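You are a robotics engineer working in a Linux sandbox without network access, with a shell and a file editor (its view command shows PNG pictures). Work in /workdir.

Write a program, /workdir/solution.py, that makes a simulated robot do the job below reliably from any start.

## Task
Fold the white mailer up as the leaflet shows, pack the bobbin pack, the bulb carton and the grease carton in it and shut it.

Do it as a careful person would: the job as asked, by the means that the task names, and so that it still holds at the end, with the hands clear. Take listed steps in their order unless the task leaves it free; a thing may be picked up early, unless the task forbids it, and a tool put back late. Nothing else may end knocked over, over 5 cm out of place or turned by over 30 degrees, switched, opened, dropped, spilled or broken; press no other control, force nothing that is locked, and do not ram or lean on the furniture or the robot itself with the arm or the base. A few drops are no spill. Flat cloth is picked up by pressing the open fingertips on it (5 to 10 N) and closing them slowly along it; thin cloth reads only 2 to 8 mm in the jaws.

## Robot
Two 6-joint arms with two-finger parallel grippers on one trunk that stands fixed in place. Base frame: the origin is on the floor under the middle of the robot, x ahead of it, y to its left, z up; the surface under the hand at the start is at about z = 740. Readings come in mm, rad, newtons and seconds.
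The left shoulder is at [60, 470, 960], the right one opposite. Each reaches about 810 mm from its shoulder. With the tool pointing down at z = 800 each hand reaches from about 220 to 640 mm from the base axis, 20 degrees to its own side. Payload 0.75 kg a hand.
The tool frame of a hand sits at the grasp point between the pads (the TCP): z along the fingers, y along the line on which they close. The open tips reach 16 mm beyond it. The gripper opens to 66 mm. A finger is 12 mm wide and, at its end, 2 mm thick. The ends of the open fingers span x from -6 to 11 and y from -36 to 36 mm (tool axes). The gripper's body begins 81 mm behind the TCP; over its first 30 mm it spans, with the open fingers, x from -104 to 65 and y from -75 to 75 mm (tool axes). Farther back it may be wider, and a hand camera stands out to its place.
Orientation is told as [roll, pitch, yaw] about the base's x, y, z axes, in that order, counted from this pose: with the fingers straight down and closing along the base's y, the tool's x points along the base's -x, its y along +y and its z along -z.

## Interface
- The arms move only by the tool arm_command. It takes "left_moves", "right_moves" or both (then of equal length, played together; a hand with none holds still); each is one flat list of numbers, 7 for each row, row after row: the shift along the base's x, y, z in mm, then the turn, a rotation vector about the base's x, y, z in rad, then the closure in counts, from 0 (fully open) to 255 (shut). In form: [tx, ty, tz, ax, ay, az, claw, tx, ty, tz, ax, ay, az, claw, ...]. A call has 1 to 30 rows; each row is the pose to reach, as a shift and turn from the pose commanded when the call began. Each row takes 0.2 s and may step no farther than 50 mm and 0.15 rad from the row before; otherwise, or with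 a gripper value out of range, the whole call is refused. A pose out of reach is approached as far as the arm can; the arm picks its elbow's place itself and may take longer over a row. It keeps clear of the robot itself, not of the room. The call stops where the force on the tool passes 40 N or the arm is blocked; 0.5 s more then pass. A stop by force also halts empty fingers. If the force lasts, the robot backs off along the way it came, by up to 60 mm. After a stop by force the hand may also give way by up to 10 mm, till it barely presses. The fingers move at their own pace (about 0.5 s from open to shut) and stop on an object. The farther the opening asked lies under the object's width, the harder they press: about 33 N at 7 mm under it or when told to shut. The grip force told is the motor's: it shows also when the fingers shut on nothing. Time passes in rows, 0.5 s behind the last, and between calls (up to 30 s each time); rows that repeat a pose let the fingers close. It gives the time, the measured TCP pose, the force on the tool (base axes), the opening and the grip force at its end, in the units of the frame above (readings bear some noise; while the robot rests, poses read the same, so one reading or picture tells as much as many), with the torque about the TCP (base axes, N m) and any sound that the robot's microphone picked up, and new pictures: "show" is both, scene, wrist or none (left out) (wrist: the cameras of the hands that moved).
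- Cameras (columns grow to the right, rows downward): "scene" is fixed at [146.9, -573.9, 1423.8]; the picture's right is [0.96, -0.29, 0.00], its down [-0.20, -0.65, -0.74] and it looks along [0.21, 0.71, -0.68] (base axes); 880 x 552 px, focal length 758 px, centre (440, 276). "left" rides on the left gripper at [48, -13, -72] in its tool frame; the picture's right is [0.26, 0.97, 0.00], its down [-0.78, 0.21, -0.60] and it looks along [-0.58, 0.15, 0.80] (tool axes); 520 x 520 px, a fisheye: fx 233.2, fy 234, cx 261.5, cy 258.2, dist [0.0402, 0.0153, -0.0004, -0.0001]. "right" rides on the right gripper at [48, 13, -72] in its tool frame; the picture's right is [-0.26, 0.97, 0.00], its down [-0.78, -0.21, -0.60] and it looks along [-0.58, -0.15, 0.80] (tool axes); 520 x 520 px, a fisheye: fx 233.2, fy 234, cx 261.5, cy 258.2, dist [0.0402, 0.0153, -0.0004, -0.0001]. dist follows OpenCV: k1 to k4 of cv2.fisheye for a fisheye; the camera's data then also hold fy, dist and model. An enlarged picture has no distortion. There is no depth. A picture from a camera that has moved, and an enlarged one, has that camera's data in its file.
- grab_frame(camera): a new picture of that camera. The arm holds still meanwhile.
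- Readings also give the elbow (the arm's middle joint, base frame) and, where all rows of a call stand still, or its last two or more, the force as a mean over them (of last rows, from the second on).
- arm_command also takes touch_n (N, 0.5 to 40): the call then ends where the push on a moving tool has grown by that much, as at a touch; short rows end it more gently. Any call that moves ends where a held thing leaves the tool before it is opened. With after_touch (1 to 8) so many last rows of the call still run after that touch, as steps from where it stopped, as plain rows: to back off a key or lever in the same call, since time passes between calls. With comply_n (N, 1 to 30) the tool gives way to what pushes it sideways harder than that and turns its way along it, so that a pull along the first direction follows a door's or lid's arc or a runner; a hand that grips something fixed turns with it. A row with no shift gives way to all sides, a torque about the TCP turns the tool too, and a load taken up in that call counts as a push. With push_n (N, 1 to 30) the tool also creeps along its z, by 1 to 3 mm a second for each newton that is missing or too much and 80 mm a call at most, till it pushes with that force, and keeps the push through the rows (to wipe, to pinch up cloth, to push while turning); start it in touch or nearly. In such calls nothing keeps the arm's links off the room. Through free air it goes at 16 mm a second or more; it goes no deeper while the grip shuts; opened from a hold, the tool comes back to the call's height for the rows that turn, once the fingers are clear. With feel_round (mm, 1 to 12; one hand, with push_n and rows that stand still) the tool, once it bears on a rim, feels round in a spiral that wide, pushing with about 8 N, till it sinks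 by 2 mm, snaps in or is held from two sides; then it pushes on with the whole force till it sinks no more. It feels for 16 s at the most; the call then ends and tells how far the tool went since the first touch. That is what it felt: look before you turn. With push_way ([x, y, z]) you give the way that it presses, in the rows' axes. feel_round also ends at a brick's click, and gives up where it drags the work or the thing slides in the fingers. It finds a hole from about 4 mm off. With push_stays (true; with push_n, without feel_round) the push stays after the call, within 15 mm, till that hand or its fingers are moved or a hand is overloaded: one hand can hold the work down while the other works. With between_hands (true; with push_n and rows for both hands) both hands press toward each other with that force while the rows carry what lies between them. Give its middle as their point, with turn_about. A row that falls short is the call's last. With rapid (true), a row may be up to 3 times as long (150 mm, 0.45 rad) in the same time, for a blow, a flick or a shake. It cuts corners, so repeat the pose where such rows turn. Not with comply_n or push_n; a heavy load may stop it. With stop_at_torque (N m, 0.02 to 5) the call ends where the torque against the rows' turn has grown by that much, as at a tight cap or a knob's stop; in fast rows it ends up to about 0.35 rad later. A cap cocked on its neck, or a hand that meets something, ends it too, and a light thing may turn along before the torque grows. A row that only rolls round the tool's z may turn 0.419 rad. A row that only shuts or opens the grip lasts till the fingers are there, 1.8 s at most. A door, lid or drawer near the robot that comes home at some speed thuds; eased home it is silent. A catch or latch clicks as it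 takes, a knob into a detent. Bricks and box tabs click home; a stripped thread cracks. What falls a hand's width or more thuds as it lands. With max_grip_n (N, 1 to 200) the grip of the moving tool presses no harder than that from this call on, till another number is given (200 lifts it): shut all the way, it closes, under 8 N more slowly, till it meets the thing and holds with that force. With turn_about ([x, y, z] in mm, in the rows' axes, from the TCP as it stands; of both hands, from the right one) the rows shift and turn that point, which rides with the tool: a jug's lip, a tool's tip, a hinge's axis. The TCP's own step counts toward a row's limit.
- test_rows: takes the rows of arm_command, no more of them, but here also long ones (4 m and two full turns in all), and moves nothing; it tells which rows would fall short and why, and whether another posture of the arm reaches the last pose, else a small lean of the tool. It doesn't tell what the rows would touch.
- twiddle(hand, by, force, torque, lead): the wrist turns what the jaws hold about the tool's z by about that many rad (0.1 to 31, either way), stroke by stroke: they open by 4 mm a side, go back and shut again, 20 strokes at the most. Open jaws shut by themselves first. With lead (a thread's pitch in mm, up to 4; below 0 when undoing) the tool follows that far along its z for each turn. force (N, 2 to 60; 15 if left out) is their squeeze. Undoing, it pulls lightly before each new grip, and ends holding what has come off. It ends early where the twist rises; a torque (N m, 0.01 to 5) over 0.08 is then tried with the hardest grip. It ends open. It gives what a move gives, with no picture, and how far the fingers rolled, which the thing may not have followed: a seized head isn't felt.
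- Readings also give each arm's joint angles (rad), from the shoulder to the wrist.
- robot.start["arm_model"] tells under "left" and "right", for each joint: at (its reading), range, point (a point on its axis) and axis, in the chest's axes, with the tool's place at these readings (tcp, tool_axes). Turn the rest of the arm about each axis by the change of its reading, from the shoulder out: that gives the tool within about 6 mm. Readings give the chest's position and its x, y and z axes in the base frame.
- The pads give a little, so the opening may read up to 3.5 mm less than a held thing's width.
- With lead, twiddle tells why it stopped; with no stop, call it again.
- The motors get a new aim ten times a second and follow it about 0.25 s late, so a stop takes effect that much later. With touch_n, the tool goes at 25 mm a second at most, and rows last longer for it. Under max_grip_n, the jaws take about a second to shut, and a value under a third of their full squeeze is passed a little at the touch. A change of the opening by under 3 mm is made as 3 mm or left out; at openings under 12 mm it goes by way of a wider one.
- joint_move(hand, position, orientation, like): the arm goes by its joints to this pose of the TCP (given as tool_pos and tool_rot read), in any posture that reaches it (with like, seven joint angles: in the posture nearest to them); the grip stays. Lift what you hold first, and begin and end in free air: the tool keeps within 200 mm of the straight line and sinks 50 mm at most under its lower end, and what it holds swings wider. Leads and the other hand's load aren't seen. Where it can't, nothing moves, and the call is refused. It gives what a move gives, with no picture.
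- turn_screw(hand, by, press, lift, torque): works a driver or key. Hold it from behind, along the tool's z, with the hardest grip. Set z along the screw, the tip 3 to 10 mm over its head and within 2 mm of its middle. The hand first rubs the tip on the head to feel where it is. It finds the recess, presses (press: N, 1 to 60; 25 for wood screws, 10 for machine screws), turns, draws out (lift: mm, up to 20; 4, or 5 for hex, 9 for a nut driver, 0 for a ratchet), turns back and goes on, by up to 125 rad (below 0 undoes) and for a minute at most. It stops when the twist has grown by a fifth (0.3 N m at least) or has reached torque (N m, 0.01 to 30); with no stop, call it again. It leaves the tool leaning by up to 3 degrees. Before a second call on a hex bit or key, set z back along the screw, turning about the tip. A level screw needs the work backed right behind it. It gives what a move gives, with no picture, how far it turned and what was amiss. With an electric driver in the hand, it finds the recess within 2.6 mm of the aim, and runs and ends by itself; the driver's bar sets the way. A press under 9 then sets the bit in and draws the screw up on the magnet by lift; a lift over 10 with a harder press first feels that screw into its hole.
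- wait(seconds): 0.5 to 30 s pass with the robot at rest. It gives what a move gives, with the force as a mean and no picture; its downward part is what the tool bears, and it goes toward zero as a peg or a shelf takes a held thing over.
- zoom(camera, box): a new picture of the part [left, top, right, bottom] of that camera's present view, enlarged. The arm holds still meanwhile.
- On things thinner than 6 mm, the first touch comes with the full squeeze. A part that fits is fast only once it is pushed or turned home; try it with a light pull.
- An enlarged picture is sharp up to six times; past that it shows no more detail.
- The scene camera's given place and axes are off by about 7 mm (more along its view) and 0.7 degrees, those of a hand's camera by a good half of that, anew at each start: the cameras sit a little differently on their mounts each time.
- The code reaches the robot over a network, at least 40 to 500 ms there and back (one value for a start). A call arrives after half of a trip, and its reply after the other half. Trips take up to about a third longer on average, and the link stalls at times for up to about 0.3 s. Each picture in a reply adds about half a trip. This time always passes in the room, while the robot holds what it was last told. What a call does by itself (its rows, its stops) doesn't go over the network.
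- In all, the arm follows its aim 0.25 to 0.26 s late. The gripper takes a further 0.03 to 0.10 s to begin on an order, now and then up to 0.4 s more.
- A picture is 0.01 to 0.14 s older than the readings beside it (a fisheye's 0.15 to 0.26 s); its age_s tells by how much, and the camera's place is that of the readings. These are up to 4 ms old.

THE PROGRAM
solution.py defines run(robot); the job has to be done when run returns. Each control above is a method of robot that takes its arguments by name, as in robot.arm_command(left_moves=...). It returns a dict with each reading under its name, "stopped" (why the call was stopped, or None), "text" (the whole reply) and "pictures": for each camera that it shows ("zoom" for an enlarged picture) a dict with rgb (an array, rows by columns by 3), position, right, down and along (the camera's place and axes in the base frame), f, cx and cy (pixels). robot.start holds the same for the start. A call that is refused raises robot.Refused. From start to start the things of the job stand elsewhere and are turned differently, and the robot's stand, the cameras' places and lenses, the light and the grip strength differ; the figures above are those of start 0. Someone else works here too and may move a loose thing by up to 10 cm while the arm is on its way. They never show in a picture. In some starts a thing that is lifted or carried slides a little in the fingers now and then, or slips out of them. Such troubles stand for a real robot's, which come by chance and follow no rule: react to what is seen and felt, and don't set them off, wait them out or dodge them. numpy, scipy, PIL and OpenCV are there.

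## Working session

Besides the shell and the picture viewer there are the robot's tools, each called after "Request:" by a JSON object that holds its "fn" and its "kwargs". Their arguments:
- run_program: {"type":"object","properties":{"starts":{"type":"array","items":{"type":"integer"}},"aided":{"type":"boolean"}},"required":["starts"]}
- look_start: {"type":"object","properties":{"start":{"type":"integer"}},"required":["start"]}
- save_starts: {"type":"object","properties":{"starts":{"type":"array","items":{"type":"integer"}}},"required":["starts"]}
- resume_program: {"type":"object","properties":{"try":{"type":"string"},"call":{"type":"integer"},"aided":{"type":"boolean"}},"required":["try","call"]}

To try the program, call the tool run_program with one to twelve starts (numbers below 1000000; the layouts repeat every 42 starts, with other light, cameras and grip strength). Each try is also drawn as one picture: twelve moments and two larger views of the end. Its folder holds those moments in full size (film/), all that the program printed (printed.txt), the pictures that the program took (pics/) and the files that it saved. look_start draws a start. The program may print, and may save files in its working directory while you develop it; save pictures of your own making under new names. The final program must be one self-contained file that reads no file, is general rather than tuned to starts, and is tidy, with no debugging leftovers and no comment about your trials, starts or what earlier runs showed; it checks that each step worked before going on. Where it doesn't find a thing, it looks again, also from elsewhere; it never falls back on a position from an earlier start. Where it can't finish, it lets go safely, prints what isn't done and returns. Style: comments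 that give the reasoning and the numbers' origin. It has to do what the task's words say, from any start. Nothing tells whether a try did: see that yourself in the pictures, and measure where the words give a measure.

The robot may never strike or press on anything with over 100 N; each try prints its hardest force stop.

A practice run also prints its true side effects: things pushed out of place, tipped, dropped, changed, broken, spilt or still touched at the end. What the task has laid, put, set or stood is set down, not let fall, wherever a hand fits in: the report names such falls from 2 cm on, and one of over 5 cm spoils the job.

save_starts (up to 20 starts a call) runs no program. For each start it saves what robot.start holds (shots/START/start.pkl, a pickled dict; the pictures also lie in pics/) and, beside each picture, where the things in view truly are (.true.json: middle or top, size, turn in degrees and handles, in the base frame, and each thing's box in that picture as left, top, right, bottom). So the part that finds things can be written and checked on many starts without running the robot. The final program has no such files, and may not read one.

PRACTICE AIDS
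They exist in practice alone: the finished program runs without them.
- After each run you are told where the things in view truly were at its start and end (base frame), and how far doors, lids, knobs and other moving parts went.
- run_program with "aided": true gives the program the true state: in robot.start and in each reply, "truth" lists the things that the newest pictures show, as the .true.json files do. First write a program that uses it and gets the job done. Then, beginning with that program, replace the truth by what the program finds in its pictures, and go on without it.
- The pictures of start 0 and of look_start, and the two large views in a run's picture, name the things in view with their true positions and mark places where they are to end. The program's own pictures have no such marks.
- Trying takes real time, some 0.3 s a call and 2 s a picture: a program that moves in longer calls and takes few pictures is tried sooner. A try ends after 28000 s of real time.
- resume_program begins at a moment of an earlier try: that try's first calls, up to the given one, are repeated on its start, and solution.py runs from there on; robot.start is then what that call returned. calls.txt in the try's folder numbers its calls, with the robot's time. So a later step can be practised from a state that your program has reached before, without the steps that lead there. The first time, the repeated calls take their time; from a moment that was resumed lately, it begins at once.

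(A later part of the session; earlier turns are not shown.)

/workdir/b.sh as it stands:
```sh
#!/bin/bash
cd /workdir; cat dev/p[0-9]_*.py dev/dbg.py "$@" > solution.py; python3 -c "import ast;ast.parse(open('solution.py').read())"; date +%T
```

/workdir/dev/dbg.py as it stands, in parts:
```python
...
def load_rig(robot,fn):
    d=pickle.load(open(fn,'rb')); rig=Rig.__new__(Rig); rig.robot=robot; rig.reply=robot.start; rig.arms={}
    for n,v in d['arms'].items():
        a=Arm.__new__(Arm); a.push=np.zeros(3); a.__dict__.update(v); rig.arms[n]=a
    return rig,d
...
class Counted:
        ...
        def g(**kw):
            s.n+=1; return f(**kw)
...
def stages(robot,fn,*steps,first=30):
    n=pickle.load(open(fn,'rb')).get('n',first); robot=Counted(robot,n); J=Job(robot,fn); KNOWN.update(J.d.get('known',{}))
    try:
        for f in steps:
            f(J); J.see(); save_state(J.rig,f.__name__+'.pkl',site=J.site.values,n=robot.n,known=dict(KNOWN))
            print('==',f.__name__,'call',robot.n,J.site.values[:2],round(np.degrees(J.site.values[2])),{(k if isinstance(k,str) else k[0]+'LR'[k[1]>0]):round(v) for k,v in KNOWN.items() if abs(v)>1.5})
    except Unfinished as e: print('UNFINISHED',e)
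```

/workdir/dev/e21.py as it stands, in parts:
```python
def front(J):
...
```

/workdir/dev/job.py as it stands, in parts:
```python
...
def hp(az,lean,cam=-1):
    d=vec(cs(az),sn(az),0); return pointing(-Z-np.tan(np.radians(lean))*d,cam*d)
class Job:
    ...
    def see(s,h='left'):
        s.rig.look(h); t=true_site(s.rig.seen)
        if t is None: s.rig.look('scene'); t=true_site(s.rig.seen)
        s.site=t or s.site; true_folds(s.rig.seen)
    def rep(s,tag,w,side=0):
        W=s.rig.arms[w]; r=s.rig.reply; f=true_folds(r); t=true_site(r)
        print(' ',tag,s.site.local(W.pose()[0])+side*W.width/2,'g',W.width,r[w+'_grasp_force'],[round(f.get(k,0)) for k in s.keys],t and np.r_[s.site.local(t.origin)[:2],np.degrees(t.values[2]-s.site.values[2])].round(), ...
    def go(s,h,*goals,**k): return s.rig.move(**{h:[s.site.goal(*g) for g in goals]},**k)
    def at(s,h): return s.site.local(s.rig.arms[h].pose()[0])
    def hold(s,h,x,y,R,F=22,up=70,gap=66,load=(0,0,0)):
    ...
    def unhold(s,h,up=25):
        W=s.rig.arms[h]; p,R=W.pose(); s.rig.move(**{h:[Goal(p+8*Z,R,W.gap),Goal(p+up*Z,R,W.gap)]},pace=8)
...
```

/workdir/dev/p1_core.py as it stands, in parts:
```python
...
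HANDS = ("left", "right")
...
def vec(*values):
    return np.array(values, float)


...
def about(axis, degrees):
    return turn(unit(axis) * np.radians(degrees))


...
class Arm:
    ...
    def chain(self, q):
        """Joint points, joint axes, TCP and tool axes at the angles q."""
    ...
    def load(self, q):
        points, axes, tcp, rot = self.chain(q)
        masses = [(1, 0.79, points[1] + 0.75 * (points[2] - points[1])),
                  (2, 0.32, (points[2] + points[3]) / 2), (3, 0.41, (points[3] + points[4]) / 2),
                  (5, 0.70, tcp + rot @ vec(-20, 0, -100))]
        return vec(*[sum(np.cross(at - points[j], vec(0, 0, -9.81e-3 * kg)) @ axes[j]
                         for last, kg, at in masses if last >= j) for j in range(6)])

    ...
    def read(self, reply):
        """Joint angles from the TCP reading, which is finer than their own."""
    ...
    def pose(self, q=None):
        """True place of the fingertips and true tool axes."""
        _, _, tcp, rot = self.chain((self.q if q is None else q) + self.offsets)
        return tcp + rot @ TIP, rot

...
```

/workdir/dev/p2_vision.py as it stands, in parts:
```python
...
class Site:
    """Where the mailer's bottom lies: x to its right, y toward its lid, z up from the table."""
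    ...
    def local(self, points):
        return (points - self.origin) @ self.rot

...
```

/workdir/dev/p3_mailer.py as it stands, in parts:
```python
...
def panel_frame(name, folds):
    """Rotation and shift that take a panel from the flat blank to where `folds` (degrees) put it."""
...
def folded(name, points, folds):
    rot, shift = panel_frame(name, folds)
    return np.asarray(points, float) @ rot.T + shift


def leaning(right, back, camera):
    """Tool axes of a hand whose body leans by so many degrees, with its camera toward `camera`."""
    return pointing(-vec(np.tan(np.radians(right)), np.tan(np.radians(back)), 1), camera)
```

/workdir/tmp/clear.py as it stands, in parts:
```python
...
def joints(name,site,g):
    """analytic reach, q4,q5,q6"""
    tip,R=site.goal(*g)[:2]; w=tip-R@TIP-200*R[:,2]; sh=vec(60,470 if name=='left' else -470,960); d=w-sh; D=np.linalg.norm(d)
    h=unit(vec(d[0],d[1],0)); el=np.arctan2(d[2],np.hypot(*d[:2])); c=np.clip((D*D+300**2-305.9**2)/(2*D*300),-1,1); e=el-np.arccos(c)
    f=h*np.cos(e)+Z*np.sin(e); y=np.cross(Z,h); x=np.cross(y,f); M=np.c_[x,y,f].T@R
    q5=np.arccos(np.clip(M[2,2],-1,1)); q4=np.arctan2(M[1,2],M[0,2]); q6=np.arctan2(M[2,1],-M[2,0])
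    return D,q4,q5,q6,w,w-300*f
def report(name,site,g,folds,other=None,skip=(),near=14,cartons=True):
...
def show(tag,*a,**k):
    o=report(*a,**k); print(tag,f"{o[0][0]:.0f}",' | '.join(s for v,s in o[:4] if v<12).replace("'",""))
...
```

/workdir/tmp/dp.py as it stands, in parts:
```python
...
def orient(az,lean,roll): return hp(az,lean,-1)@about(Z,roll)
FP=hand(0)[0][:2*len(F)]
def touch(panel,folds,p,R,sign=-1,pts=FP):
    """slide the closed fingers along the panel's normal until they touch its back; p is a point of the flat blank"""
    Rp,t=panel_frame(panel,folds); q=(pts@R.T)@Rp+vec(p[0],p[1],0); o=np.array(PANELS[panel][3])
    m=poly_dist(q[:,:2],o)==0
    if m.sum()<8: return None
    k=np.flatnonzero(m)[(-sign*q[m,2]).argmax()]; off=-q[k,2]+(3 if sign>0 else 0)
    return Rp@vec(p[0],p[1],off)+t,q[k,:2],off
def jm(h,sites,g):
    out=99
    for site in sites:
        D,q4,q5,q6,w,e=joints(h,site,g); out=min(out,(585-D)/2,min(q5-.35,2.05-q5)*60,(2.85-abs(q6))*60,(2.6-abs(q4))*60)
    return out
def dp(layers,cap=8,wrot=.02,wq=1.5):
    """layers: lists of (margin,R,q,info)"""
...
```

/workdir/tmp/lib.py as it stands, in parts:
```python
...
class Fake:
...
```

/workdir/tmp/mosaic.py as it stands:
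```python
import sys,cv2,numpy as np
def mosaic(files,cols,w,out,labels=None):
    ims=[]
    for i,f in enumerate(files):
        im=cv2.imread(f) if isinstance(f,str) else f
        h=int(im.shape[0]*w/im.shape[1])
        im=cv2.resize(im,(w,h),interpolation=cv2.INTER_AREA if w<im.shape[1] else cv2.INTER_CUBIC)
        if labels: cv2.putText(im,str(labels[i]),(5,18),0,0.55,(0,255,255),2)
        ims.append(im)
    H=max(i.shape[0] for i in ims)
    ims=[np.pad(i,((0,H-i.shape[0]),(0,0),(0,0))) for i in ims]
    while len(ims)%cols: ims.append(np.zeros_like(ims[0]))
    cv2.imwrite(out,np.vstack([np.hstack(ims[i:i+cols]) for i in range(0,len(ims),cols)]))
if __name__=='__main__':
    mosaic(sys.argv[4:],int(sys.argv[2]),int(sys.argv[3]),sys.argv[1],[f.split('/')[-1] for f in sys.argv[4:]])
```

```bash
cd /workdir && cat > tmp/s14.py <<'EOF'
from dp import *
site=Site(378,105,-np.pi/2); M=np.diag([-1.,1,1]); My=np.diag([1.,-1,1]); E=('back ear',1)
for T in ([(0,10,45,-170),(30,0,45,-170),(60,-15,48,-165),(90,-25,50,-160),(115,-35,50,-150),(138,-45,48,-150)],
          [(0,10,45,-170),(30,0,45,-170),(60,-20,45,-175),(90,-45,42,-180),(115,-60,40,-180),(138,-65,38,-180)]):
  for th,az,lean,roll in T:
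    f={'front':84,'back':77,E:th,('back ear',-1):th,('wing',-1):51}; R=orient(az,lean,roll); t=touch(E,f,(114,66),R)
    print(th,t[0],t[1]-(80,54),round(t[2]),np.array(joints('right',site,(t[0],R,0))[1:4]),np.array(joints('left',site,(M@t[0],M@R@My,0))[1:4]))
    show('   R','right',site,(t[0],R,0),f,skip=[E]); show('   L','left',site,(M@t[0],M@R@My,0),f,skip=[('back ear',-1)],cartons=False)
EOF
cd tmp; python3 s14.py
```

```text
0 [114.   72.    9.7] [41.2 37.7] -14 [ 1.   0.8 -1.6] [-1.1  0.9  2.1]
   R -14 eye-table:-4 | d405@110-(wing, 1):20
   L 14 
30 [114.9  49.4  14.9] [44.7 34.7] -9 [ 1.2  0.6 -1.7] [-1.3  0.8  2.2]
   R -9 eye-table:1
   L 15 
60 [101.5  30.6  19.2] [47.4 34.9] -4 [ 1.8  0.4 -1.9] [-1.8  0.7  2.3]
   R -11 eye-table:-1 | q5:0.37
   L 17 
90 [84.5 23.6 20.8] [33.2 16.4] -3 [ 2.4  0.3 -2.2] [-2.2  0.6  2.4]
   R -8 q5:0.26 | q4:2.36 | rail-table:19 | eye@88-(inner, 1):21
   L 6 q4:-2.20 | eye@88-(inner, -1):21
115 [69.4 25.  20.5] [33.  16.6] -3 [-3.1  0.2 -2.7] [-2.6  0.6  2.4]
   R -46 q4:-3.06 | q5:0.17 | eye@88-(front ear, 1):6 | q6:-2.68
   L -18 q4:-2.60 | eye@88-(front ear, -1):6 | eye@88-(inner, -1):21 | q5:0.60
138 [57.7 31.4 19. ] [33.5 16.6] -3 [-1.8  0.2  2.5] [-3.   0.5  2.5]
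   R -12 q5:0.19 | eye@88-(front ear, 1):0 | eye@88-front:6
   L -41 q4:-2.98 | eye@88-(front ear, -1):0 | eye@88-front:6 | d405@110-(wing, -1):17
0 [114.   72.    9.7] [41.2 37.7] -14 [ 1.   0.8 -1.6] [-1.1  0.9  2.1]
   R -14 eye-table:-4 | d405@110-(wing, 1):20
   L 14 
30 [114.9  49.4  14.9] [44.7 34.7] -9 [ 1.2  0.6 -1.7] [-1.3  0.8  2.2]
   R -9 eye-table:1
   L 15 
60 [104.   31.9  18.9] [48.5 33.6] -7 [ 1.7  0.3 -1.9] [-1.9  0.6  2.5]
   R -8 q5:0.27 | eye-table:6
   L 11 q5:0.58
90 [85.7 23.6 20.8] [47.4 30.8] -4 [-1.3  0.2  1.4] [-2.9  0.4  3. ]
   R -14 q5:0.16 | eye@88-(front ear, 1):18
   L -33 q4:-2.86 | q6:2.99 | q5:0.36 | eye@88-(front ear, -1):18
115 [70.4 24.5 20.6] [33.7 15.9] -4 [-1.   0.4  1.4] [ 2.5  0.3 -2.7]
   R -2 eye@88-(front ear, 1):9 | q5:0.44 | eye@88-front:16
   L -13 q4:2.52 | q5:0.29 | eye@88-(front ear, -1):9 | eye@88-front:16
138 [58.3 30.7 19.2] [34.8 15.8] -4 [-0.8  0.6  1.3] [ 2.   0.3 -2.4]
   R -8 eye@88-(front ear, 1):2 | eye@88-front:6 | q5:0.56
   L -8 eye@88-(front ear, -1):2 | q5:0.27 | eye@88-front:6 | rail@90-(wing, -1):19
```

```bash
cd /workdir && cat > dev/e22.py <<'EOF'
def orient(az,lean,roll): return hp(az,lean,-1)@about(Z,roll)
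def stroke(J,h,T,back,hold=8,marks=(),off=60):
    G=[(vec(*t[:3]),orient(*t[3:6]),t[6] if len(t)>6 else 0) for t in T]
    away=lambda g:(g[0]-off*g[1][:,2],g[1],g[2])
    p=J.at(h); a=away(G[0]); J.go(h,([*p[:2],max(p[2],90)],J.site.rot.T@J.rig.arms[h].pose()[1],G[0][2]),([*a[0][:2],max(a[0][2],90)],a[1],a[2]),a,G[0])
    k=1
    for m in (*marks,len(G)): J.go(h,*G[k:m],pace=6,touching=True); J.rep(m,h); k=m
    J.robot.wait(seconds=hold)
    J.go(h,*G[-2:back-1:-1],away(G[back]),pace=10); J.rep('free',h)
def ears(J):
    J.keys=['front','back',('back ear',-1),('front ear',-1)]
    J.go('left',([-20,-70,110],leaning(0,-9,X),0),([-150,-30,110],leaning(-10,0,X),0))
    stroke(J,'left',[(-114,86,10,180,40,150),(-116,73,10,180,40,150),(-117,49,14,195,40,150),(-103,29,18,195,40,150),(-83,21,20,195,50,120),(-68,23,20,195,50,120),(-52,32,19,205,50,120)],3,marks=(4,5,6))
    J.see()
    stroke(J,'left',[(-112,-88,11,195,10,-120),(-114,-76,11,195,10,-120),(-117,-52,14,195,10,-120),(-108,-32,16,195,10,-120),(-96,-21,17,195,10,-120),(-78,-18,17,195,10,-120),(-61,-22,17,185,10,-140)],3,marks=(4,5,6))
def run(robot): stages(robot,'/workdir/dev/front.pkl',ears)
EOF
./b.sh dev/job.py dev/e22.py
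```

```text
01:42:35
```

Request:
{"fn": "resume_program", "kwargs": {"try": "050_start39", "call": 126, "aided": true}}

```text
start 39: the program ran to its end; ended at 376 s after 18 calls; force stops 0; side effects: parcel right side is still touched; parcel right inner is still touched; picture: runs/051_start39/film.png
truly, at the start (base frame, mm): white mailer middle [320.0, 115.0, 741.0], turned -90.0 degrees; bobbin pack middle [511.0, -94.0, 748.0], turned -104.0 degrees; white mailer inside top [324.0, 115.0, 743.0], turned -90.0 degrees; bulb carton middle [423.0, -125.0, 753.0], turned 169.0 degrees; grease carton middle [324.0, -195.0, 750.0], turned -52.0 degrees; white mailer left back ear middle [399.0, 219.0, 741.0], turned to 0.0 degrees (shut 90.0, open 0.0); white mailer back wall middle [400.0, 115.0, 741.0], turned to -0.0 degrees (shut 90.0, open 0.0); white mailer left outer wall middle [319.0, 225.0, 741.0], turned to -0.0 degrees (shut 90.0, open 0.0); white mailer left lid wing middle [480.0, 207.0, 741.0], turned to 0.0 degrees (shut 90.0, open 0.0); white mailer left wall top middle [319.0, 255.0, 741.0], turned to 0.0 degrees (shut 90.0, open 0.0); white mailer lid middle [479.0, 115.0, 741.0], turned to -0.0 degrees (shut 90.0, open 0.0); white mailer left inner wall middle [319.0, 284.0, 741.0], turned to 0.0 degrees (shut 90.0, open 0.0); white mailer left front ear middle [240.0, 218.0, 741.0], turned to -0.0 degrees (shut 90.0, open 0.0); white mailer front wall middle [239.0, 115.0, 741.0], turned to -0.0 degrees (shut 90.0, open 0.0); white mailer right back ear middle [399.0, 12.0, 741.0], turned to 0.0 degrees (shut 90.0, open 0.0); white mailer right lid wing middle [480.0, 24.0, 741.0], turned to 0.0 degrees (shut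 90.0, open 0.0)
truly, at the end (base frame, mm): white mailer middle [396.0, 108.0, 742.0], turned -97.0 degrees; bobbin pack middle [511.0, -94.0, 748.0], turned -104.0 degrees; white mailer inside top [400.0, 108.0, 743.0], turned -97.0 degrees; bulb carton middle [423.0, -125.0, 753.0], turned 169.0 degrees; grease carton middle [324.0, -195.0, 750.0], turned -52.0 degrees; white mailer right wall top middle [379.0, -31.0, 741.0], turned to 0.9 degrees (shut 90.0, open 0.0); white mailer right inner wall middle [376.0, -60.0, 741.0], turned to -0.7 degrees (shut 90.0, open 0.0); white mailer right outer wall middle [383.0, -1.0, 741.0], turned to -0.2 degrees (shut 90.0, open 0.0); white mailer left front ear middle [358.0, 216.0, 767.0], turned to 12.9 degrees (shut 90.0, open 0.0); white mailer right back ear middle [445.0, -2.0, 765.0], turned to -1.2 degrees (shut 90.0, open 0.0); white mailer right front ear middle [325.0, 13.0, 766.0], turned to -7.4 degrees (shut 90.0, open 0.0); white mailer left outer wall middle [409.0, 217.0, 742.0], turned to 0.0 degrees (shut 90.0, open 0.0); white mailer left wall top middle [413.0, 247.0, 742.0], turned to 1.2 degrees (shut 90.0, open 0.0); white mailer right lid wing middle [471.0, 7.0, 843.0], turned to 0.1 degrees (shut 90.0, open 0.0); white mailer front wall middle [341.0, 115.0, 768.0], turned to 86.4 degrees (shut 90.0, open 0.0); white mailer left inner wall middle [416.0, 276.0, 743.0], turned to 1.2 degrees (shut 90.0, open 0.0)
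truly, parts that move: white mailer left back ear turns from 90 (shut) to 0 (open) degrees: 0 at the start, -1.3 to 145.1 on the way, 85.2 at the end; white mailer back wall turns from 90 (shut) to 0 (open) degrees: -0 at the start, -0 to 76.6 on the way, 72.3 at the end; white mailer left outer wall turns from 90 (shut) to 0 (open) degrees: -0 at the start, -10.1 to 0.1 on the way, 0 at the end; white mailer left lid wing turns from 90 (shut) to 0 (open) degrees: 0 at the start, 0 to 51.4 on the way, 51.3 at the end; white mailer left wall top turns from 90 (shut) to 0 (open) degrees: 0 at the start, 0 to 4.6 on the way, 1.2 at the end; white mailer lid turns from 90 (shut) to 0 (open) degrees: -0 at the start, -0 to 0.5 on the way, 0.4 at the end; white mailer left inner wall turns from 90 (shut) to 0 (open) degrees: 0 at the start, 0 to 3.2 on the way, 1.2 at the end; white mailer left front ear turns from 90 (shut) to 0 (open) degrees: -0 at the start, -19 to 30.6 on the way, 12.9 at the end
  4 [-104.1   32.6   16.8] g 0.0 24.0 [86, 76, 53, -8] [0. 0. 0.] 
  5 [-85.2  25.   18.9] g 0.0 24.1 [86, 76, 87, -8] [0. 0. 0.] 
  6 [-68.   24.5  19.2] g 0.0 23.8 [86, 74, 118, -8] [0. 0. 0.] 
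  7 [-51.6  32.2  16.6] g 0.0 23.8 [86, 72, 145, -8] [0. 0. 0.] 
  free [-139.1   20.7   63.5] g 0.0 23.9 [86, 72, 85, -7] [0. 0. 0.] 
  4 [-113.7  -38.    11.5] g 0.0 23.5 [110, 72, 85, 20] [ 0.  4. -1.] 
  5 [-106.5  -27.6   12.1] g 0.0 23.2 [110, 72, 85, 28] [ 0. 10. -3.] 
  6 [-93.6 -20.4  11.9] g 0.0 23.7 [109, 72, 85, 31] [ 2. 19. -6.] 
  7 [-77.4 -23.4  10.8] g 0.0 23.6 [111, 72, 85, 25] [ 3. 25. -8.] 
  free [-118.6  -36.1   73.2] g 0.0 23.7 [86, 72, 85, 13] [ 3. 25. -8.] 
== ears call 144 [396. 108.] -97 {'front': 86, 'back': 72, 'front earL': 13, 'back earL': 85, 'wingL': 51, 'front earR': -7}
```

```bash
cd /workdir && cat > tmp/s15.py <<'EOF'
from dp import *
import sys
kind,side,gap=sys.argv[1],int(sys.argv[2]),float(sys.argv[3]); h=HANDS[side>0]; sy=-1 if kind=='front' else 1; E=(kind+' ear',side)
sites=[Site(380,100,-np.pi/2)]; layers=[]
for th in (0,30,60,90,115,140):
    f={'front':82,'back':75,E:th,('wing',-1):51}
    if kind=='front': f['back ear',side]=82
    L=[]; Rp,_=panel_frame(E,f)
    for az,lean,roll in itertools.product(range(0,360,15),(10,20,30,40,50),range(-180,180,30)):
        R=orient(az,lean,roll); p0=folded(E,(side*114,sy*64,0),f)
        if R[:,2]@Rp[:,2]<-.05: continue
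        for s in((1,-1) if gap else (0,)):
            if gap and s*R[:,1]@Rp[:,2]>-.2: continue
            c=-s*R[:,1]*gap/2; j=jm(h,sites,(p0+c,R,0))
            if j<-3: continue
            t=touch(E,f,(side*114,sy*64),R,pts=F*(1,s,1) if gap else FP)
            if t is None or t[2]<-10 or (t[0]+2*c)[2]<8: continue
            rc,hc=abs(t[1][0])-80,abs(t[1][1])-54
            if hc>30: continue
            g=(t[0]+c,R,gap); o=report(h,sites[0],g,f,skip=[E],cartons=False); o=[x for x in o if not x[1].startswith(('q','reach'))]
            m=min(j+3,o[0][0],(rc-18))-max(hc-18,0)*.4
            L.append((m,R,np.r_[joints(h,sites[0],g)[1:4],s*10],(th,az,lean,roll,s,g[0],round(rc),round(hc),round(t[2]),o[0][1])))
    layers.append(L)
print(kind,side,gap)
for m,R,q,i in dp(layers): print(round(m),q[:3],*i)
EOF
cd tmp && (python3 s15.py front -1 0 > o1.txt; python3 s15.py front -1 30 >> o1.txt) & (cd /workdir/tmp; python3 s15.py front 1 0 > o2.txt;  python3 s15.py front 1 30 >> o2.txt); wait; cd /workdir/tmp; cat o1.txt o2.txt
```

```text
front -1 0.0
4 [-2.6  0.5  0.9] 0 210 40 60 0 [-114.   -65.7   10. ] 48 21 -9 rail-slab:21
11 [-2.5  0.5  0.8] 30 210 40 60 0 [-111.   -41.2   13.4] 39 9 -2 f+@15-('outer', -1):14
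9 [-2.4  0.5  0.7] 60 210 40 60 0 [-101.   -28.5   15.2] 31 13 -3 f+@15-('outer', -1):16
12 [-1.8  0.5  0.5] 90 195 40 60 0 [-85.4 -21.7  16.1] 32 13 -4 rail@90-('wing', -1):23
8 [-1.9  0.5 -0.1] 115 195 40 30 0 [-71.1 -22.3  16. ] 33 13 -5 rail@90-('wing', -1):18
4 [-1.1  0.5 -0.2] 140 180 30 60 0 [-58.  -29.   15.1] 34 12 -5 f+@54-front:10
front -1 30.0
13 [-2.   0.5  1.2] 0 195 40 90 1 [-102.9  -62.8   19.6] 47 19 -9 f+@15-('outer', -1):14
12 [-1.9  0.5  1. ] 30 195 40 90 1 [-100.9  -40.    22.8] 38 9 -4 f+@15-('outer', -1):17
11 [-1.8  0.5  0.9] 60 195 40 90 1 [-88.3 -24.7  24.9] 39 9 -1 f+@15-('outer', -1):19
10 [-1.8  0.5  0.9] 90 195 40 90 1 [-71.7 -18.7  25.8] 29 11 -1 f+@15-('outer', -1):20
9 [-1.8  0.5  0.8] 115 195 40 90 1 [-58.9 -19.9  25.6] 30 11 -3 f+@54-front:21
3 [-1.8  0.4  0.9] 140 195 40 90 1 [-46.8 -26.1  24.7] 32 11 -5 f+@54-front:9
front 1 0.0
11 [-0.7  0.8  1.7] 0 270 30 -180 0 [114.  -61.7  10.5] 34 12 -5 f+@45-front:15
9 [-0.7  0.4  1.3] 30 300 30 -180 0 [112.6 -44.   13. ] 33 12 -5 f+@42-front:19
8 [0.7 0.5 0.8] 60 0 30 -60 0 [100.2 -28.   15.2] 48 30 -2 f-@15-('outer', 1):19
13 [0.6 0.5 0.9] 90 0 30 -60 0 [ 84.9 -21.7  16.1] 31 12 -3 f+@39-('back ear', 1):17
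9 [0.6 0.6 1. ] 115 0 30 -60 0 [ 71.1 -22.4  16. ] 32 12 -5 f+@42-('back ear', 1):13
4 [0.6 0.6 1. ] 140 0 30 -60 0 [ 58.  -29.   15.1] 34 12 -5 f-@54-front:10
front 1 30.0
9 [-0.1  0.9 -0.9] 0 300 10 90 1 [106.6 -46.6  13.4] 39 10 -3 f-@42-front:14
19 [-0.1  0.9 -1.3] 30 315 10 90 1 [100.4 -30.5  16. ] 39 9 -1 f-@45-front:24
11 [ 0.   0.9 -1.6] 60 330 10 90 1 [ 85.5 -19.6  18. ] 29 11 0 f+@45-front:20
11 [ 0.1  1.  -1.9] 90 345 10 90 1 [ 68.6 -17.9  18.7] 29 11 -1 f+@45-front:18
11 [ 0.1  1.1 -2.2] 115 0 10 90 1 [ 54.2 -23.3  18.5] 29 11 -2 f+@45-front:16
9 [ 0.4  1.1 -2.3] 140 30 20 120 1 [ 43.  -29.4  19.4] 31 12 -4 f+@54-('back ear', 1):15
```

```bash
cd /workdir && python3 - <<'EOF'
s=open('dev/e22.py').read()
s=s[:s.index("def ears(J)")]+'''def earsL(J):
    J.keys=['front','back',('back ear',-1),('front ear',-1)]
    J.go('left',([-20,-70,110],leaning(0,-9,X),0),([-150,-30,110],leaning(-10,0,X),0))
    stroke(J,'left',[(-114,86,10,180,40,150),(-116,73,10,180,40,150),(-117,49,14,195,40,150),(-103,29,18,195,40,150),(-83,21,20,195,50,120),(-68,23,20,195,50,120),(-54,31,19,205,50,120)],3,marks=())
    J.see()
    stroke(J,'left',[(-114,-82,11,200,40,75),(-114,-68,11,200,40,75),(-112,-43,13,200,40,75),(-101,-28,15,200,40,75),(-85,-21,17,195,40,75),(-70,-22,17,195,40,75),(-55,-30,17,195,40,75)],3,marks=(3,4,5,6))
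def earsR(J):
    J.keys=['front','back',('back ear',1),('front ear',1)]
    J.unhold('right',30); J.go('right',([170,0,90],hp(5,31,-1),66)); J.see(); J.hold('left',-122,0,hp(180,20,-1),up=60,F=25); J.see()
    stroke(J,'right',[(116,85,10,15,40,60),(116,71,10,15,40,60),(116,47,15,0,40,60),(105,30,19,-15,30,0),(91,21,21,-60,20,-120),(71,22,21,-90,20,-150),(52,33,19,-75,30,-120)],3,marks=(3,4,5,6))
    J.see()
    stroke(J,'right',[(106,-55,13,300,10,90,30),(106,-46,13,300,10,90,30),(100,-30,16,315,10,90,30),(85,-19,18,330,10,90,30),(68,-18,19,345,10,90,30),(54,-23,19,360,10,90,30),(40,-31,19,390,20,120,30)],3,marks=(3,4,5,6))
def run(robot): stages(robot,'/workdir/dev/front.pkl',earsL,earsR)
'''
open('dev/e22.py','w').write(s)
EOF
./b.sh dev/job.py dev/e22.py
```

```text
01:47:01
```

Request:
{"fn": "resume_program", "kwargs": {"try": "050_start39", "call": 126, "aided": true}}

```text
start 39: the program ran to its end; ended at 462 s after 46 calls; force stops 0; side effects: parcel left side is still touched; picture: runs/052_start39/film.png
truly, at the start (base frame, mm): white mailer middle [320.0, 115.0, 741.0], turned -90.0 degrees; bobbin pack middle [511.0, -94.0, 748.0], turned -104.0 degrees; white mailer inside top [324.0, 115.0, 743.0], turned -90.0 degrees; bulb carton middle [423.0, -125.0, 753.0], turned 169.0 degrees; grease carton middle [324.0, -195.0, 750.0], turned -52.0 degrees; white mailer left back ear middle [399.0, 219.0, 741.0], turned to 0.0 degrees (shut 90.0, open 0.0); white mailer back wall middle [400.0, 115.0, 741.0], turned to -0.0 degrees (shut 90.0, open 0.0); white mailer left outer wall middle [319.0, 225.0, 741.0], turned to -0.0 degrees (shut 90.0, open 0.0); white mailer left lid wing middle [480.0, 207.0, 741.0],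 turned to 0.0 degrees (shut 90.0, open 0.0); white mailer left wall top middle [319.0, 255.0, 741.0], turned to 0.0 degrees (shut 90.0, open 0.0); white mailer lid middle [479.0, 115.0, 741.0], turned to -0.0 degrees (shut 90.0, open 0.0); white mailer left inner wall middle [319.0, 284.0, 741.0], turned to 0.0 degrees (shut 90.0, open 0.0); white mailer left front ear middle [240.0, 218.0, 741.0], turned to -0.0 degrees (shut 90.0, open 0.0); white mailer front wall middle [239.0, 115.0, 741.0], turned to -0.0 degrees (shut 90.0, open 0.0); white mailer right back ear middle [399.0, 12.0, 741.0], turned to 0.0 degrees (shut 90.0, open 0.0); white mailer right lid wing middle [480.0, 24.0, 741.0], turned to 0.0 degrees (shut 90.0, open 0.0)
truly, at the end (base frame, mm): white mailer middle [354.0, 114.0, 742.0], turned -95.0 degrees; white mailer inside top [358.0, 114.0, 743.0], turned -95.0 degrees; bulb carton middle [423.0, -125.0, 753.0], turned 169.0 degrees; grease carton middle [324.0, -195.0, 750.0], turned -52.0 degrees; white mailer left wall top middle [366.0, 253.0, 741.0], turned to 0.9 degrees (shut 90.0, open 0.0); white mailer left outer wall middle [363.0, 224.0, 741.0], turned to 0.3 degrees (shut 90.0, open 0.0); white mailer left inner wall middle [368.0, 283.0, 742.0], turned to -0.0 degrees (shut 90.0, open 0.0); white mailer left back ear middle [401.0, 194.0, 773.0], turned to 82.8 degrees (shut 90.0, open 0.0); white mailer left front ear middle [326.0, 198.0, 771.0], turned to 86.5 degrees (shut 90.0, open 0.0); white mailer right front ear middle [312.0, 34.0, 771.0], turned to 81.5 degrees (shut 90.0, open 0.0); white mailer right outer wall middle [346.0, 4.0, 742.0], turned to -1.4 degrees (shut 90.0, open 0.0); white mailer right back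 ear middle [392.0, 16.0, 772.0], turned to 48.9 degrees (shut 90.0, open 0.0); white mailer right wall top middle [343.0, -25.0, 742.0], turned to 0.7 degrees (shut 90.0, open 0.0); white mailer right lid wing middle [427.0, 21.0, 847.0], turned to 34.7 degrees (shut 90.0, open 0.0); white mailer right inner wall middle [341.0, -55.0, 742.0], turned to 0.4 degrees (shut 90.0, open 0.0); white mailer front wall middle [296.0, 119.0, 768.0], turned to 79.5 degrees (shut 90.0, open 0.0)
truly, parts that move: white mailer left back ear turns from 90 (shut) to 0 (open) degrees: 0 at the start, -1.3 to 140.6 on the way, 82.8 at the end; white mailer back wall turns from 90 (shut) to 0 (open) degrees: -0 at the start, -0 to 75.9 on the way, 70.4 at the end; white mailer left outer wall turns from 90 (shut) to 0 (open) degrees: -0 at the start, -0.1 to 11.3 on the way, 0.3 at the end; white mailer left lid wing turns from 90 (shut) to 0 (open) degrees: 0 at the start, 0 to 51.4 on the way, 41.2 at the end; white mailer left wall top turns from 90 (shut) to 0 (open) degrees: 0 at the start, 0 to 0.9 on the way, 0.9 at the end; white mailer lid turns from 90 (shut) to 0 (open) degrees: -0 at the start, -0 to 0.4 on the way, 0.4 at the end; white mailer left inner wall turns from 90 (shut) to 0 (open) degrees: 0 at the start, 0 to 0 on the way, -0 at the end; white mailer left front ear turns from 90 (shut) to 0 (open) degrees: -0 at the start, -7.5 to 146.5 on the way, 86.5 at the end
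  7 [-55.5  31.5  17.1] g 0.0 23.8 [86, 72, 141, -8] [0. 0. 0.] 
  free [-139.5   21.3   63.5] g 0.0 23.5 [86, 72, 83, -7] [0. 0. 0.] 
  3 [-110.9  -46.9   10.7] g 0.0 23.9 [92, 72, 83, 22] [0. 0. 0.] 
  4 [-101.3  -30.5   12.2] g 0.0 23.4 [91, 72, 83, 55] [0. 0. 0.] 
  5 [-86.4 -21.4  14.8] g 0.0 23.9 [88, 72, 83, 90] [0. 0. 0.] 
  6 [-71.7 -21.6  16.1] g 0.0 23.6 [82, 72, 83, 118] [0. 0. 0.] 
  7 [-56.2 -29.2  16.2] g 0.0 24.2 [80, 72, 83, 146] [0. 0. 0.] 
  free [-135.9  -41.    60.9] g 0.0 23.7 [80, 72, 83, 87] [0. 0. 0.] 
== earsL call 143 [371. 111.] -89 {'front': 80, 'back': 72, 'front earL': 87, 'back earL': 83, 'wingL': 51, 'front earR': -7}
  hold left [ 0.8 -0.5  0.1] 0.3 [ 2.7 -1.6 16.1]
  3 [119.6  52.3   9.9] g 0.0 25.9 [80, 72, 16, -7] [0. 0. 0.] 
  4 [107.6  33.8  12.7] g 0.0 25.9 [80, 72, 50, -7] [0. 0. 0.] 
  5 [105.2  45.5  27. ] g 0.0 26.0 [80, 72, 52, -7] [-1.  0.  0.] 
  6 [100.   70.6  34.5] g 0.0 25.6 [80, 72, 49, -7] [-3.  2.  0.] 
  7 [88.2 79.5 22.5] g 0.0 25.6 [80, 72, 83, -7] [-5.  6.  2.] 
  free [133.4  23.2  72. ] g 0.0 25.8 [80, 72, 49, -7] [ -3. -15.  -6.] 
  3 [ 98.6 -34.   15.3] g 30.1 1.1 [81, 72, 49, 21] [0. 0. 0.] 
  4 [ 85.6 -21.8  16.6] g 30.1 0.1 [81, 72, 49, 50] [0. 0. 0.] 
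  5 [ 70.4 -18.   17.5] g 30.1 0.7 [81, 72, 49, 77] [0. 0. 0.] 
  6 [ 56.1 -21.1  17.8] g 30.1 0.5 [81, 70, 49, 103] [0. 0. 0.] 
  7 [ 40.7 -28.   19.9] g 30.1 0.3 [80, 70, 49, 138] [0. 0. 0.] 
  free [ 94.3 -26.1  72.4] g 30.1 0.0 [80, 70, 49, 82] [0. 0. 0.] 
== earsR call 172 [354. 114.] -95 {'front': 80, 'back': 70, 'front earL': 86, 'back earL': 83, 'back earR': 49, 'wingL': 41, 'wingR': 35, 'front earR': 82}
```

```bash
cd /workdir && sed -n 14,36p runs/052_start39/calls.txt | cut -c1-200; ls runs/052_start39/film
```

```text
14 21.9 s arm_command
15 24.6 s arm_command
16 24.8 s grab_frame
17 27.5 s arm_command
18 27.6 s grab_frame
19 30.9 s arm_command
20 31.0 s grab_frame
21 33.6 s arm_command
22 33.7 s grab_frame
23 37.5 s arm_command
24 37.6 s grab_frame
25 40.0 s arm_command
26 40.2 s grab_frame
27 43.8 s arm_command
28 46.1 s arm_command
29 46.2 s grab_frame
30 46.4 s grab_frame
31 46.7 s grab_frame
32 51.0 s arm_command
33 52.9 s arm_command
34 57.6 s arm_command
35 59.8 s arm_command
36 60.0 s grab_frame
00_313s.png
01_335s.png
02_335s.png
03_356s.png
04_377s.png
05_377s.png
06_400s.png
07_400s.png
08_421s.png
09_444s.png
10_444s.png
11_462s.png
```

View /workdir/runs/052_start39/film.png

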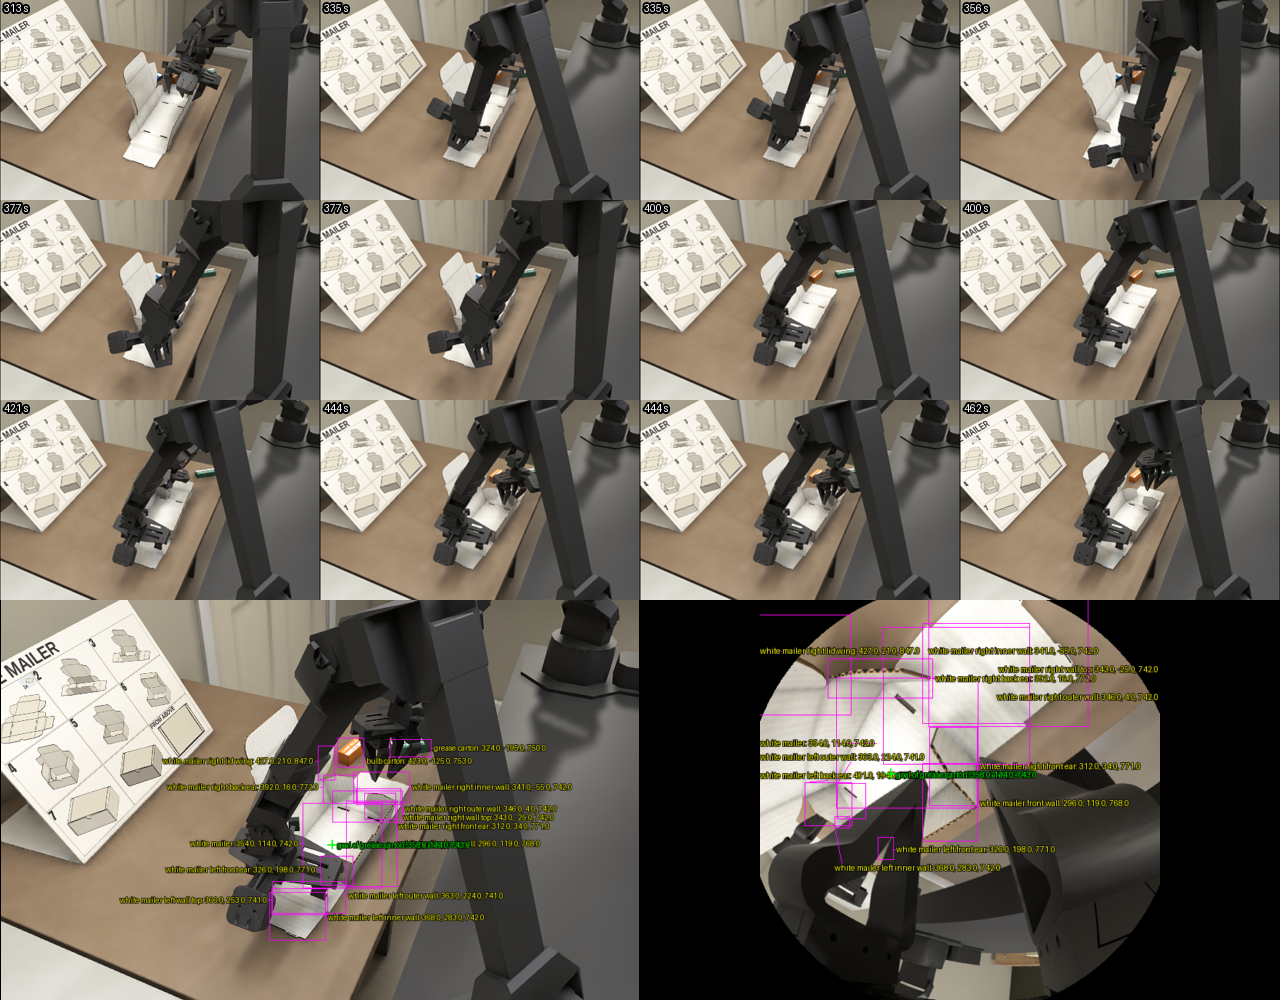

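```bash
cd /workdir && cp runs/052_start39/earsL.pkl dev/ && python3 - <<'EOF'
s=open('dev/e22.py').read()
s=s.replace("J.rep(m,h); k=m","J.rep(m,h); k=m; DBG and print('    ',np.round(J.rig.arms[h].q,2).tolist(),np.round(J.rig.arms[h].aim,2).tolist(),J.rig.arms[h].force,J.rig.reply['text'][:200].replace('\\n',' '))")
s=s.replace("def run(robot): stages(robot,'/workdir/dev/front.pkl',earsL,earsR)","DBG=1\ndef run(robot): stages(robot,'/workdir/dev/earsL.pkl',earsR)")
s=s.replace("    J.see()\n    stroke(J,'right',[(106","    return\n    stroke(J,'right',[(106")
open('dev/e23.py','w').write(s)
EOF
./b.sh dev/job.py dev/e23.py
```

```text
01:50:43
```

Request:
{"fn": "resume_program", "kwargs": {"try": "052_start39", "call": 143, "aided": true}}

```text
start 39: the program ran to its end; ended at 429 s after 18 calls; force stops 0; side effects: parcel left side is still touched; picture: runs/053_start39/film.png
truly, at the start (base frame, mm): white mailer middle [320.0, 115.0, 741.0], turned -90.0 degrees; bobbin pack middle [511.0, -94.0, 748.0], turned -104.0 degrees; white mailer inside top [324.0, 115.0, 743.0], turned -90.0 degrees; bulb carton middle [423.0, -125.0, 753.0], turned 169.0 degrees; grease carton middle [324.0, -195.0, 750.0], turned -52.0 degrees; white mailer left back ear middle [399.0, 219.0, 741.0], turned to 0.0 degrees (shut 90.0, open 0.0); white mailer back wall middle [400.0, 115.0, 741.0], turned to -0.0 degrees (shut 90.0, open 0.0); white mailer left outer wall middle [319.0, 225.0, 741.0], turned to -0.0 degrees (shut 90.0, open 0.0); white mailer left lid wing middle [480.0, 207.0, 741.0], turned to 0.0 degrees (shut 90.0, open 0.0); white mailer left wall top middle [319.0, 255.0, 741.0], turned to 0.0 degrees (shut 90.0,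 open 0.0); white mailer lid middle [479.0, 115.0, 741.0], turned to -0.0 degrees (shut 90.0, open 0.0); white mailer left inner wall middle [319.0, 284.0, 741.0], turned to 0.0 degrees (shut 90.0, open 0.0); white mailer left front ear middle [240.0, 218.0, 741.0], turned to -0.0 degrees (shut 90.0, open 0.0); white mailer front wall middle [239.0, 115.0, 741.0], turned to -0.0 degrees (shut 90.0, open 0.0); white mailer right back ear middle [399.0, 12.0, 741.0], turned to 0.0 degrees (shut 90.0, open 0.0); white mailer right lid wing middle [480.0, 24.0, 741.0], turned to 0.0 degrees (shut 90.0, open 0.0)
truly, at the end (base frame, mm): white mailer middle [355.0, 115.0, 743.0], turned -96.0 degrees; bobbin pack middle [511.0, -94.0, 748.0], turned -104.0 degrees; white mailer inside top [359.0, 115.0, 744.0], turned -96.0 degrees; bulb carton middle [423.0, -125.0, 753.0], turned 169.0 degrees; grease carton middle [324.0, -195.0, 750.0], turned -52.0 degrees; white mailer left wall top middle [370.0, 254.0, 741.0], turned to 1.0 degrees (shut 90.0, open 0.0); white mailer left outer wall middle [367.0, 225.0, 741.0], turned to 0.6 degrees (shut 90.0, open 0.0); white mailer left inner wall middle [374.0, 284.0, 742.0], turned to 0.0 degrees (shut 90.0, open 0.0); white mailer left front ear middle [329.0, 200.0, 770.0], turned to 86.5 degrees (shut 90.0, open 0.0); white mailer left back ear middle [405.0, 194.0, 773.0], turned to 82.8 degrees (shut 90.0, open 0.0); white mailer right lid wing middle [426.0, 21.0, 847.0], turned to 35.9 degrees (shut 90.0, open 0.0); white mailer right back ear middle [391.0, 16.0, 774.0], turned to 48.9 degrees (shut 90.0, open 0.0); white mailer right wall top middle [339.0, -24.0, 742.0], turned to 1.3 degrees (shut 90.0, open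 0.0); white mailer right inner wall middle [336.0, -53.0, 742.0], turned to 0.9 degrees (shut 90.0, open 0.0); white mailer right outer wall middle [343.0, 6.0, 743.0], turned to -2.8 degrees (shut 90.0, open 0.0); white mailer left lid wing middle [444.0, 194.0, 845.0], turned to 41.2 degrees (shut 90.0, open 0.0)
truly, parts that move: white mailer left back ear turns from 90 (shut) to 0 (open) degrees: 0 at the start, -1.3 to 140.6 on the way, 82.8 at the end; white mailer back wall turns from 90 (shut) to 0 (open) degrees: -0 at the start, -0 to 75.9 on the way, 72.2 at the end; white mailer left outer wall turns from 90 (shut) to 0 (open) degrees: -0 at the start, -0.1 to 12.6 on the way, 0.6 at the end; white mailer left lid wing turns from 90 (shut) to 0 (open) degrees: 0 at the start, 0 to 51.4 on the way, 41.2 at the end; white mailer left wall top turns from 90 (shut) to 0 (open) degrees: 0 at the start, 0 to 1 on the way, 1 at the end; white mailer lid turns from 90 (shut) to 0 (open) degrees: -0 at the start, -0 to 0.4 on the way, 0.4 at the end; white mailer left inner wall turns from 90 (shut) to 0 (open) degrees: 0 at the start, 0 to 0 on the way, 0 at the end; white mailer left front ear turns from 90 (shut) to 0 (open) degrees: -0 at the start, -7.5 to 146.5 on the way, 86.5 at the end
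  hold left [ 0.5 -0.1] 0.3 [-1.  -1.  13.9]
  3 [118.4  53.2  10. ] g 0.0 25.5 [80, 72, 16, -7] [-1.  0.  0.] 
     [0.75, 0.84, 1.47, 0.97, 0.6, 2.51] [0.76, 0.82, 1.49, 0.97, 0.6, 2.52] [ 9.8  6.  -7.1] time_s: 401.3 left_tool_pos: [369.2, 239.2, 758.0] left_tool_rot: [-0.004, 0.351, 1.58] left_wrist_force: [-0.6, -1.4, 14.9] left_torque: [-0.11, -0.13, 0.0] left_grip_width: 65.6 left_grasp_force: 0.
  4 [105.8  33.3  14.3] g 0.0 26.1 [80, 72, 52, -7] [-1.  0.  0.] 
     [0.88, 0.79, 1.47, 0.43, 0.47, 2.28] [0.89, 0.77, 1.48, 0.43, 0.47, 2.28] [ 8.9  9.  -5.5] time_s: 403.6 left_tool_pos: [369.2, 239.3, 758.0] left_tool_rot: [-0.004, 0.351, 1.58] left_wrist_force: [-0.3, -1.4, 14.4] left_torque: [-0.12, -0.09, 0.01] left_grip_width: 65.6 left_grasp_force: 0
  5 [104.3  46.   27.5] g 0.0 25.5 [80, 72, 51, -7] [-2.  0.  0.] 
     [1.0, 0.85, 1.22, -0.31, 0.78, 1.7] [1.05, 0.86, 1.23, -0.32, 0.77, 1.7] [ -5.3 -17.6   7.9] time_s: 407.0 left_tool_pos: [369.2, 240.3, 757.9] left_tool_rot: [-0.002, 0.349, 1.581] left_wrist_force: [-0.2, -1.4, 16.5] left_torque: [-0.09, -0.18, 0.0] left_grip_width: 65.6 left_grasp_force: 0
  6 [96.3 68.3 38.3] g 0.0 25.8 [80, 72, 55, -7] [-5.  3.  2.] 
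     [1.03, 1.02, 0.85, -0.44, 1.13, 1.76] [1.12, 1.03, 0.88, -0.43, 1.11, 1.75] [ -2.1 -23.8  13.5] time_s: 409.3 left_tool_pos: [369.7, 242.1, 757.7] left_tool_rot: [0.003, 0.349, 1.592] left_wrist_force: [-1.7, 2.1, 18.3] left_torque: [-0.39, -0.69, 0.26] left_grip_width: 65.6 left_grasp_force: 0.
  7 [86.3 78.7 23.2] g 0.0 25.6 [80, 72, 84, -7] [-5.  6.  3.] 
     [1.06, 0.99, 1.01, -0.62, 0.88, 2.2] [1.14, 0.99, 1.03, -0.61, 0.85, 2.2] [ 9.  -2.9  6.9] time_s: 411.6 left_tool_pos: [370.2, 244.3, 757.8] left_tool_rot: [0.005, 0.347, 1.595] left_wrist_force: [-2.1, 4.5, 20.3] left_torque: [0.1, -0.45, 0.34] left_grip_width: 65.3 left_grasp_force: 0.1 
  free [133.6  22.4  72.8] g 0.0 25.8 [80, 72, 49, -7] [ -6. -17.  -6.] 
== earsR call 161 [355. 115.] -96 {'front': 80, 'back': 72, 'front earL': 86, 'back earL': 83, 'back earR': 49, 'outerR': -3, 'wingL': 41, 'wingR': 36, 'front earR': -7}
```

```bash
cd /workdir && cat > tmp/s16.py <<'EOF'
from dp import *
site=Site(371,111,np.radians(-89)); f={'front':80,'back':72,('back ear',1):52,('back ear',-1):83,('front ear',-1):86,('wing',-1):51}
rig,d=load_rig(Fake(39),'/workdir/dev/earsL.pkl'); a=rig.arms['right']
for q in ([0.88,0.79,1.47,0.43,0.47,2.28],[1.0,0.85,1.22,-0.31,0.78,1.7],[1.05,0.86,1.23,-0.32,0.77,1.7],[1.03,1.02,0.85,-0.44,1.13,1.76],[1.06,0.99,1.01,-0.62,0.88,2.2]):
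    p,R=a.pose(np.array(q)); g=(site.local(p),site.rot.T@R,0); P,A,t,r=a.chain(np.array(q))
    print(g[0],'elbow',P[2],'wrist',P[4],'d405',g[0]+g[1]@vec(-90,0,-135)); show('  ','right',site,g,f,skip=[('back ear',1)])
show('L','left',site,(vec(-122,0,3),hp(180,20,-1),66),f,skip=[('outer',-1)],cartons=False); print(a.limits.T)
EOF
cd tmp; python3 s16.py; ls ../runs/053_start39/film
```

```text
[109.   34.5  13.4] elbow [ 222.5 -273.4 1128.8] wrist [370.1 -95.  938. ] d405 [248.2  -6.8  85.7]
   3 q5:0.46
[106.9  46.5  28.5] elbow [ 203.  -247.3 1113.2] wrist [345.4 -25.6 969.6] d405 [181.4  76.4 169.5]
   -4 rail@90-(wing, 1):7 | rail@90-lid:13 | rail@90-flap:20
[92.4 21.8 20.2] elbow [ 192.5 -239.1 1110.5] wrist [322.1 -13.1 961.7] d405 [163.3  55.8 162.1]
   19 
[101.5  69.8  37.5] elbow [ 207.6 -224.1 1066.2] wrist [355.3  21.6 977.8] d405 [151.1  87.8 191. ]
   -12 rail@100-flap:0 | rail@90-lid:0 | rail@90-(wing, 1):2 | reach:573
[85.9 76.9 24.7] elbow [ 198.6 -222.7 1074.7] wrist [332.   15.3 950. ] d405 [165.5  59.5 165. ]
   -11 rail@90-lid:0 | rail@90-(wing, 1):1 | rail@100-flap:6 | f+@24-back:0
L 5 q5:0.48 | f+@15-(top, -1):10 | f+@15-(inner, -1):12
[[-3.1 -1.8  0.  -3.1 -1.8 -3.1]
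 [ 3.1  1.2  3.1  3.1  2.2  3.1]]
00_313s.png
01_335s.png
02_335s.png
03_356s.png
04_356s.png
05_377s.png
06_377s.png
07_399s.png
08_399s.png
09_420s.png
10_420s.png
11_429s.png
```

```bash
cd /workdir && python3 - <<'EOF'
import json,glob,numpy as np
for n in range(0,46):
    d=json.load(open(sorted(glob.glob(f'shots/{n}/pics/*scene.json'))[0]))
    print(n,np.round(d['position']).astype(int).tolist(),end=' | ')
EOF
python3 tmp/mosaic.py tmp/m.png 2 800 runs/053_start39/film/07_399s.png runs/053_start39/film/09_420s.png start0/pics/000_scene.png start0/pics/000_left.png
```

```text
0 [147, -574, 1424] | 1 [276, 676, 1522] | 2 [90, -684, 1836] | 3 [277, -508, 1372] | 4 [152, 1040, 1668] | 5 [237, 753, 1344] | 6 [-119, 1475, 1681] | 7 [-64, -350, 1608] | 8 [112, 742, 1400] | 9 [300, 689, 1402] | 10 [381, 852, 1409] | 11 [-235, 1012, 2062] | 12 [107, -630, 1804] | 13 [362, 848, 1358] | 14 [-95, 1053, 2188] | 15 [89, -241, 1561] | 16 [171, 623, 1524] | 17 [416, 593, 1547] | 18 [160, 751, 1316] | 19 [78, -608, 1829] | 20 [20, 1139, 1518] | 21 [266, 808, 1385] | 22 [-147, 1333, 1868] | 23 [289, 662, 1514] | 24 [329, -620, 1362] | 25 [298, 832, 1361] | 26 [123, 887, 1712] | 27 [72, -916, 1531] | 28 [124, -654, 1684] | 29 [88, 1092, 1590] | 30 [40, 779, 1368] | 31 [101, 748, 1378] | 32 [122, -372, 1575] | 33 [-11, -491, 1910] | 34 [294, 761, 1329] | 35 [137, 654, 1441] | 36 [298, 812, 1374] | 37 [222, 805, 1438] | 38 [216, 1220, 1617] | 39 [121, 728, 1356] | 40 [306, 812, 1379] | 41 [-77, -1036, 2032] | 42 [-547, -1393, 2144] | 43 [393, 770, 1434] | 44 [24, -728, 1775] | 45 [-246, 1465, 1683] | 
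```

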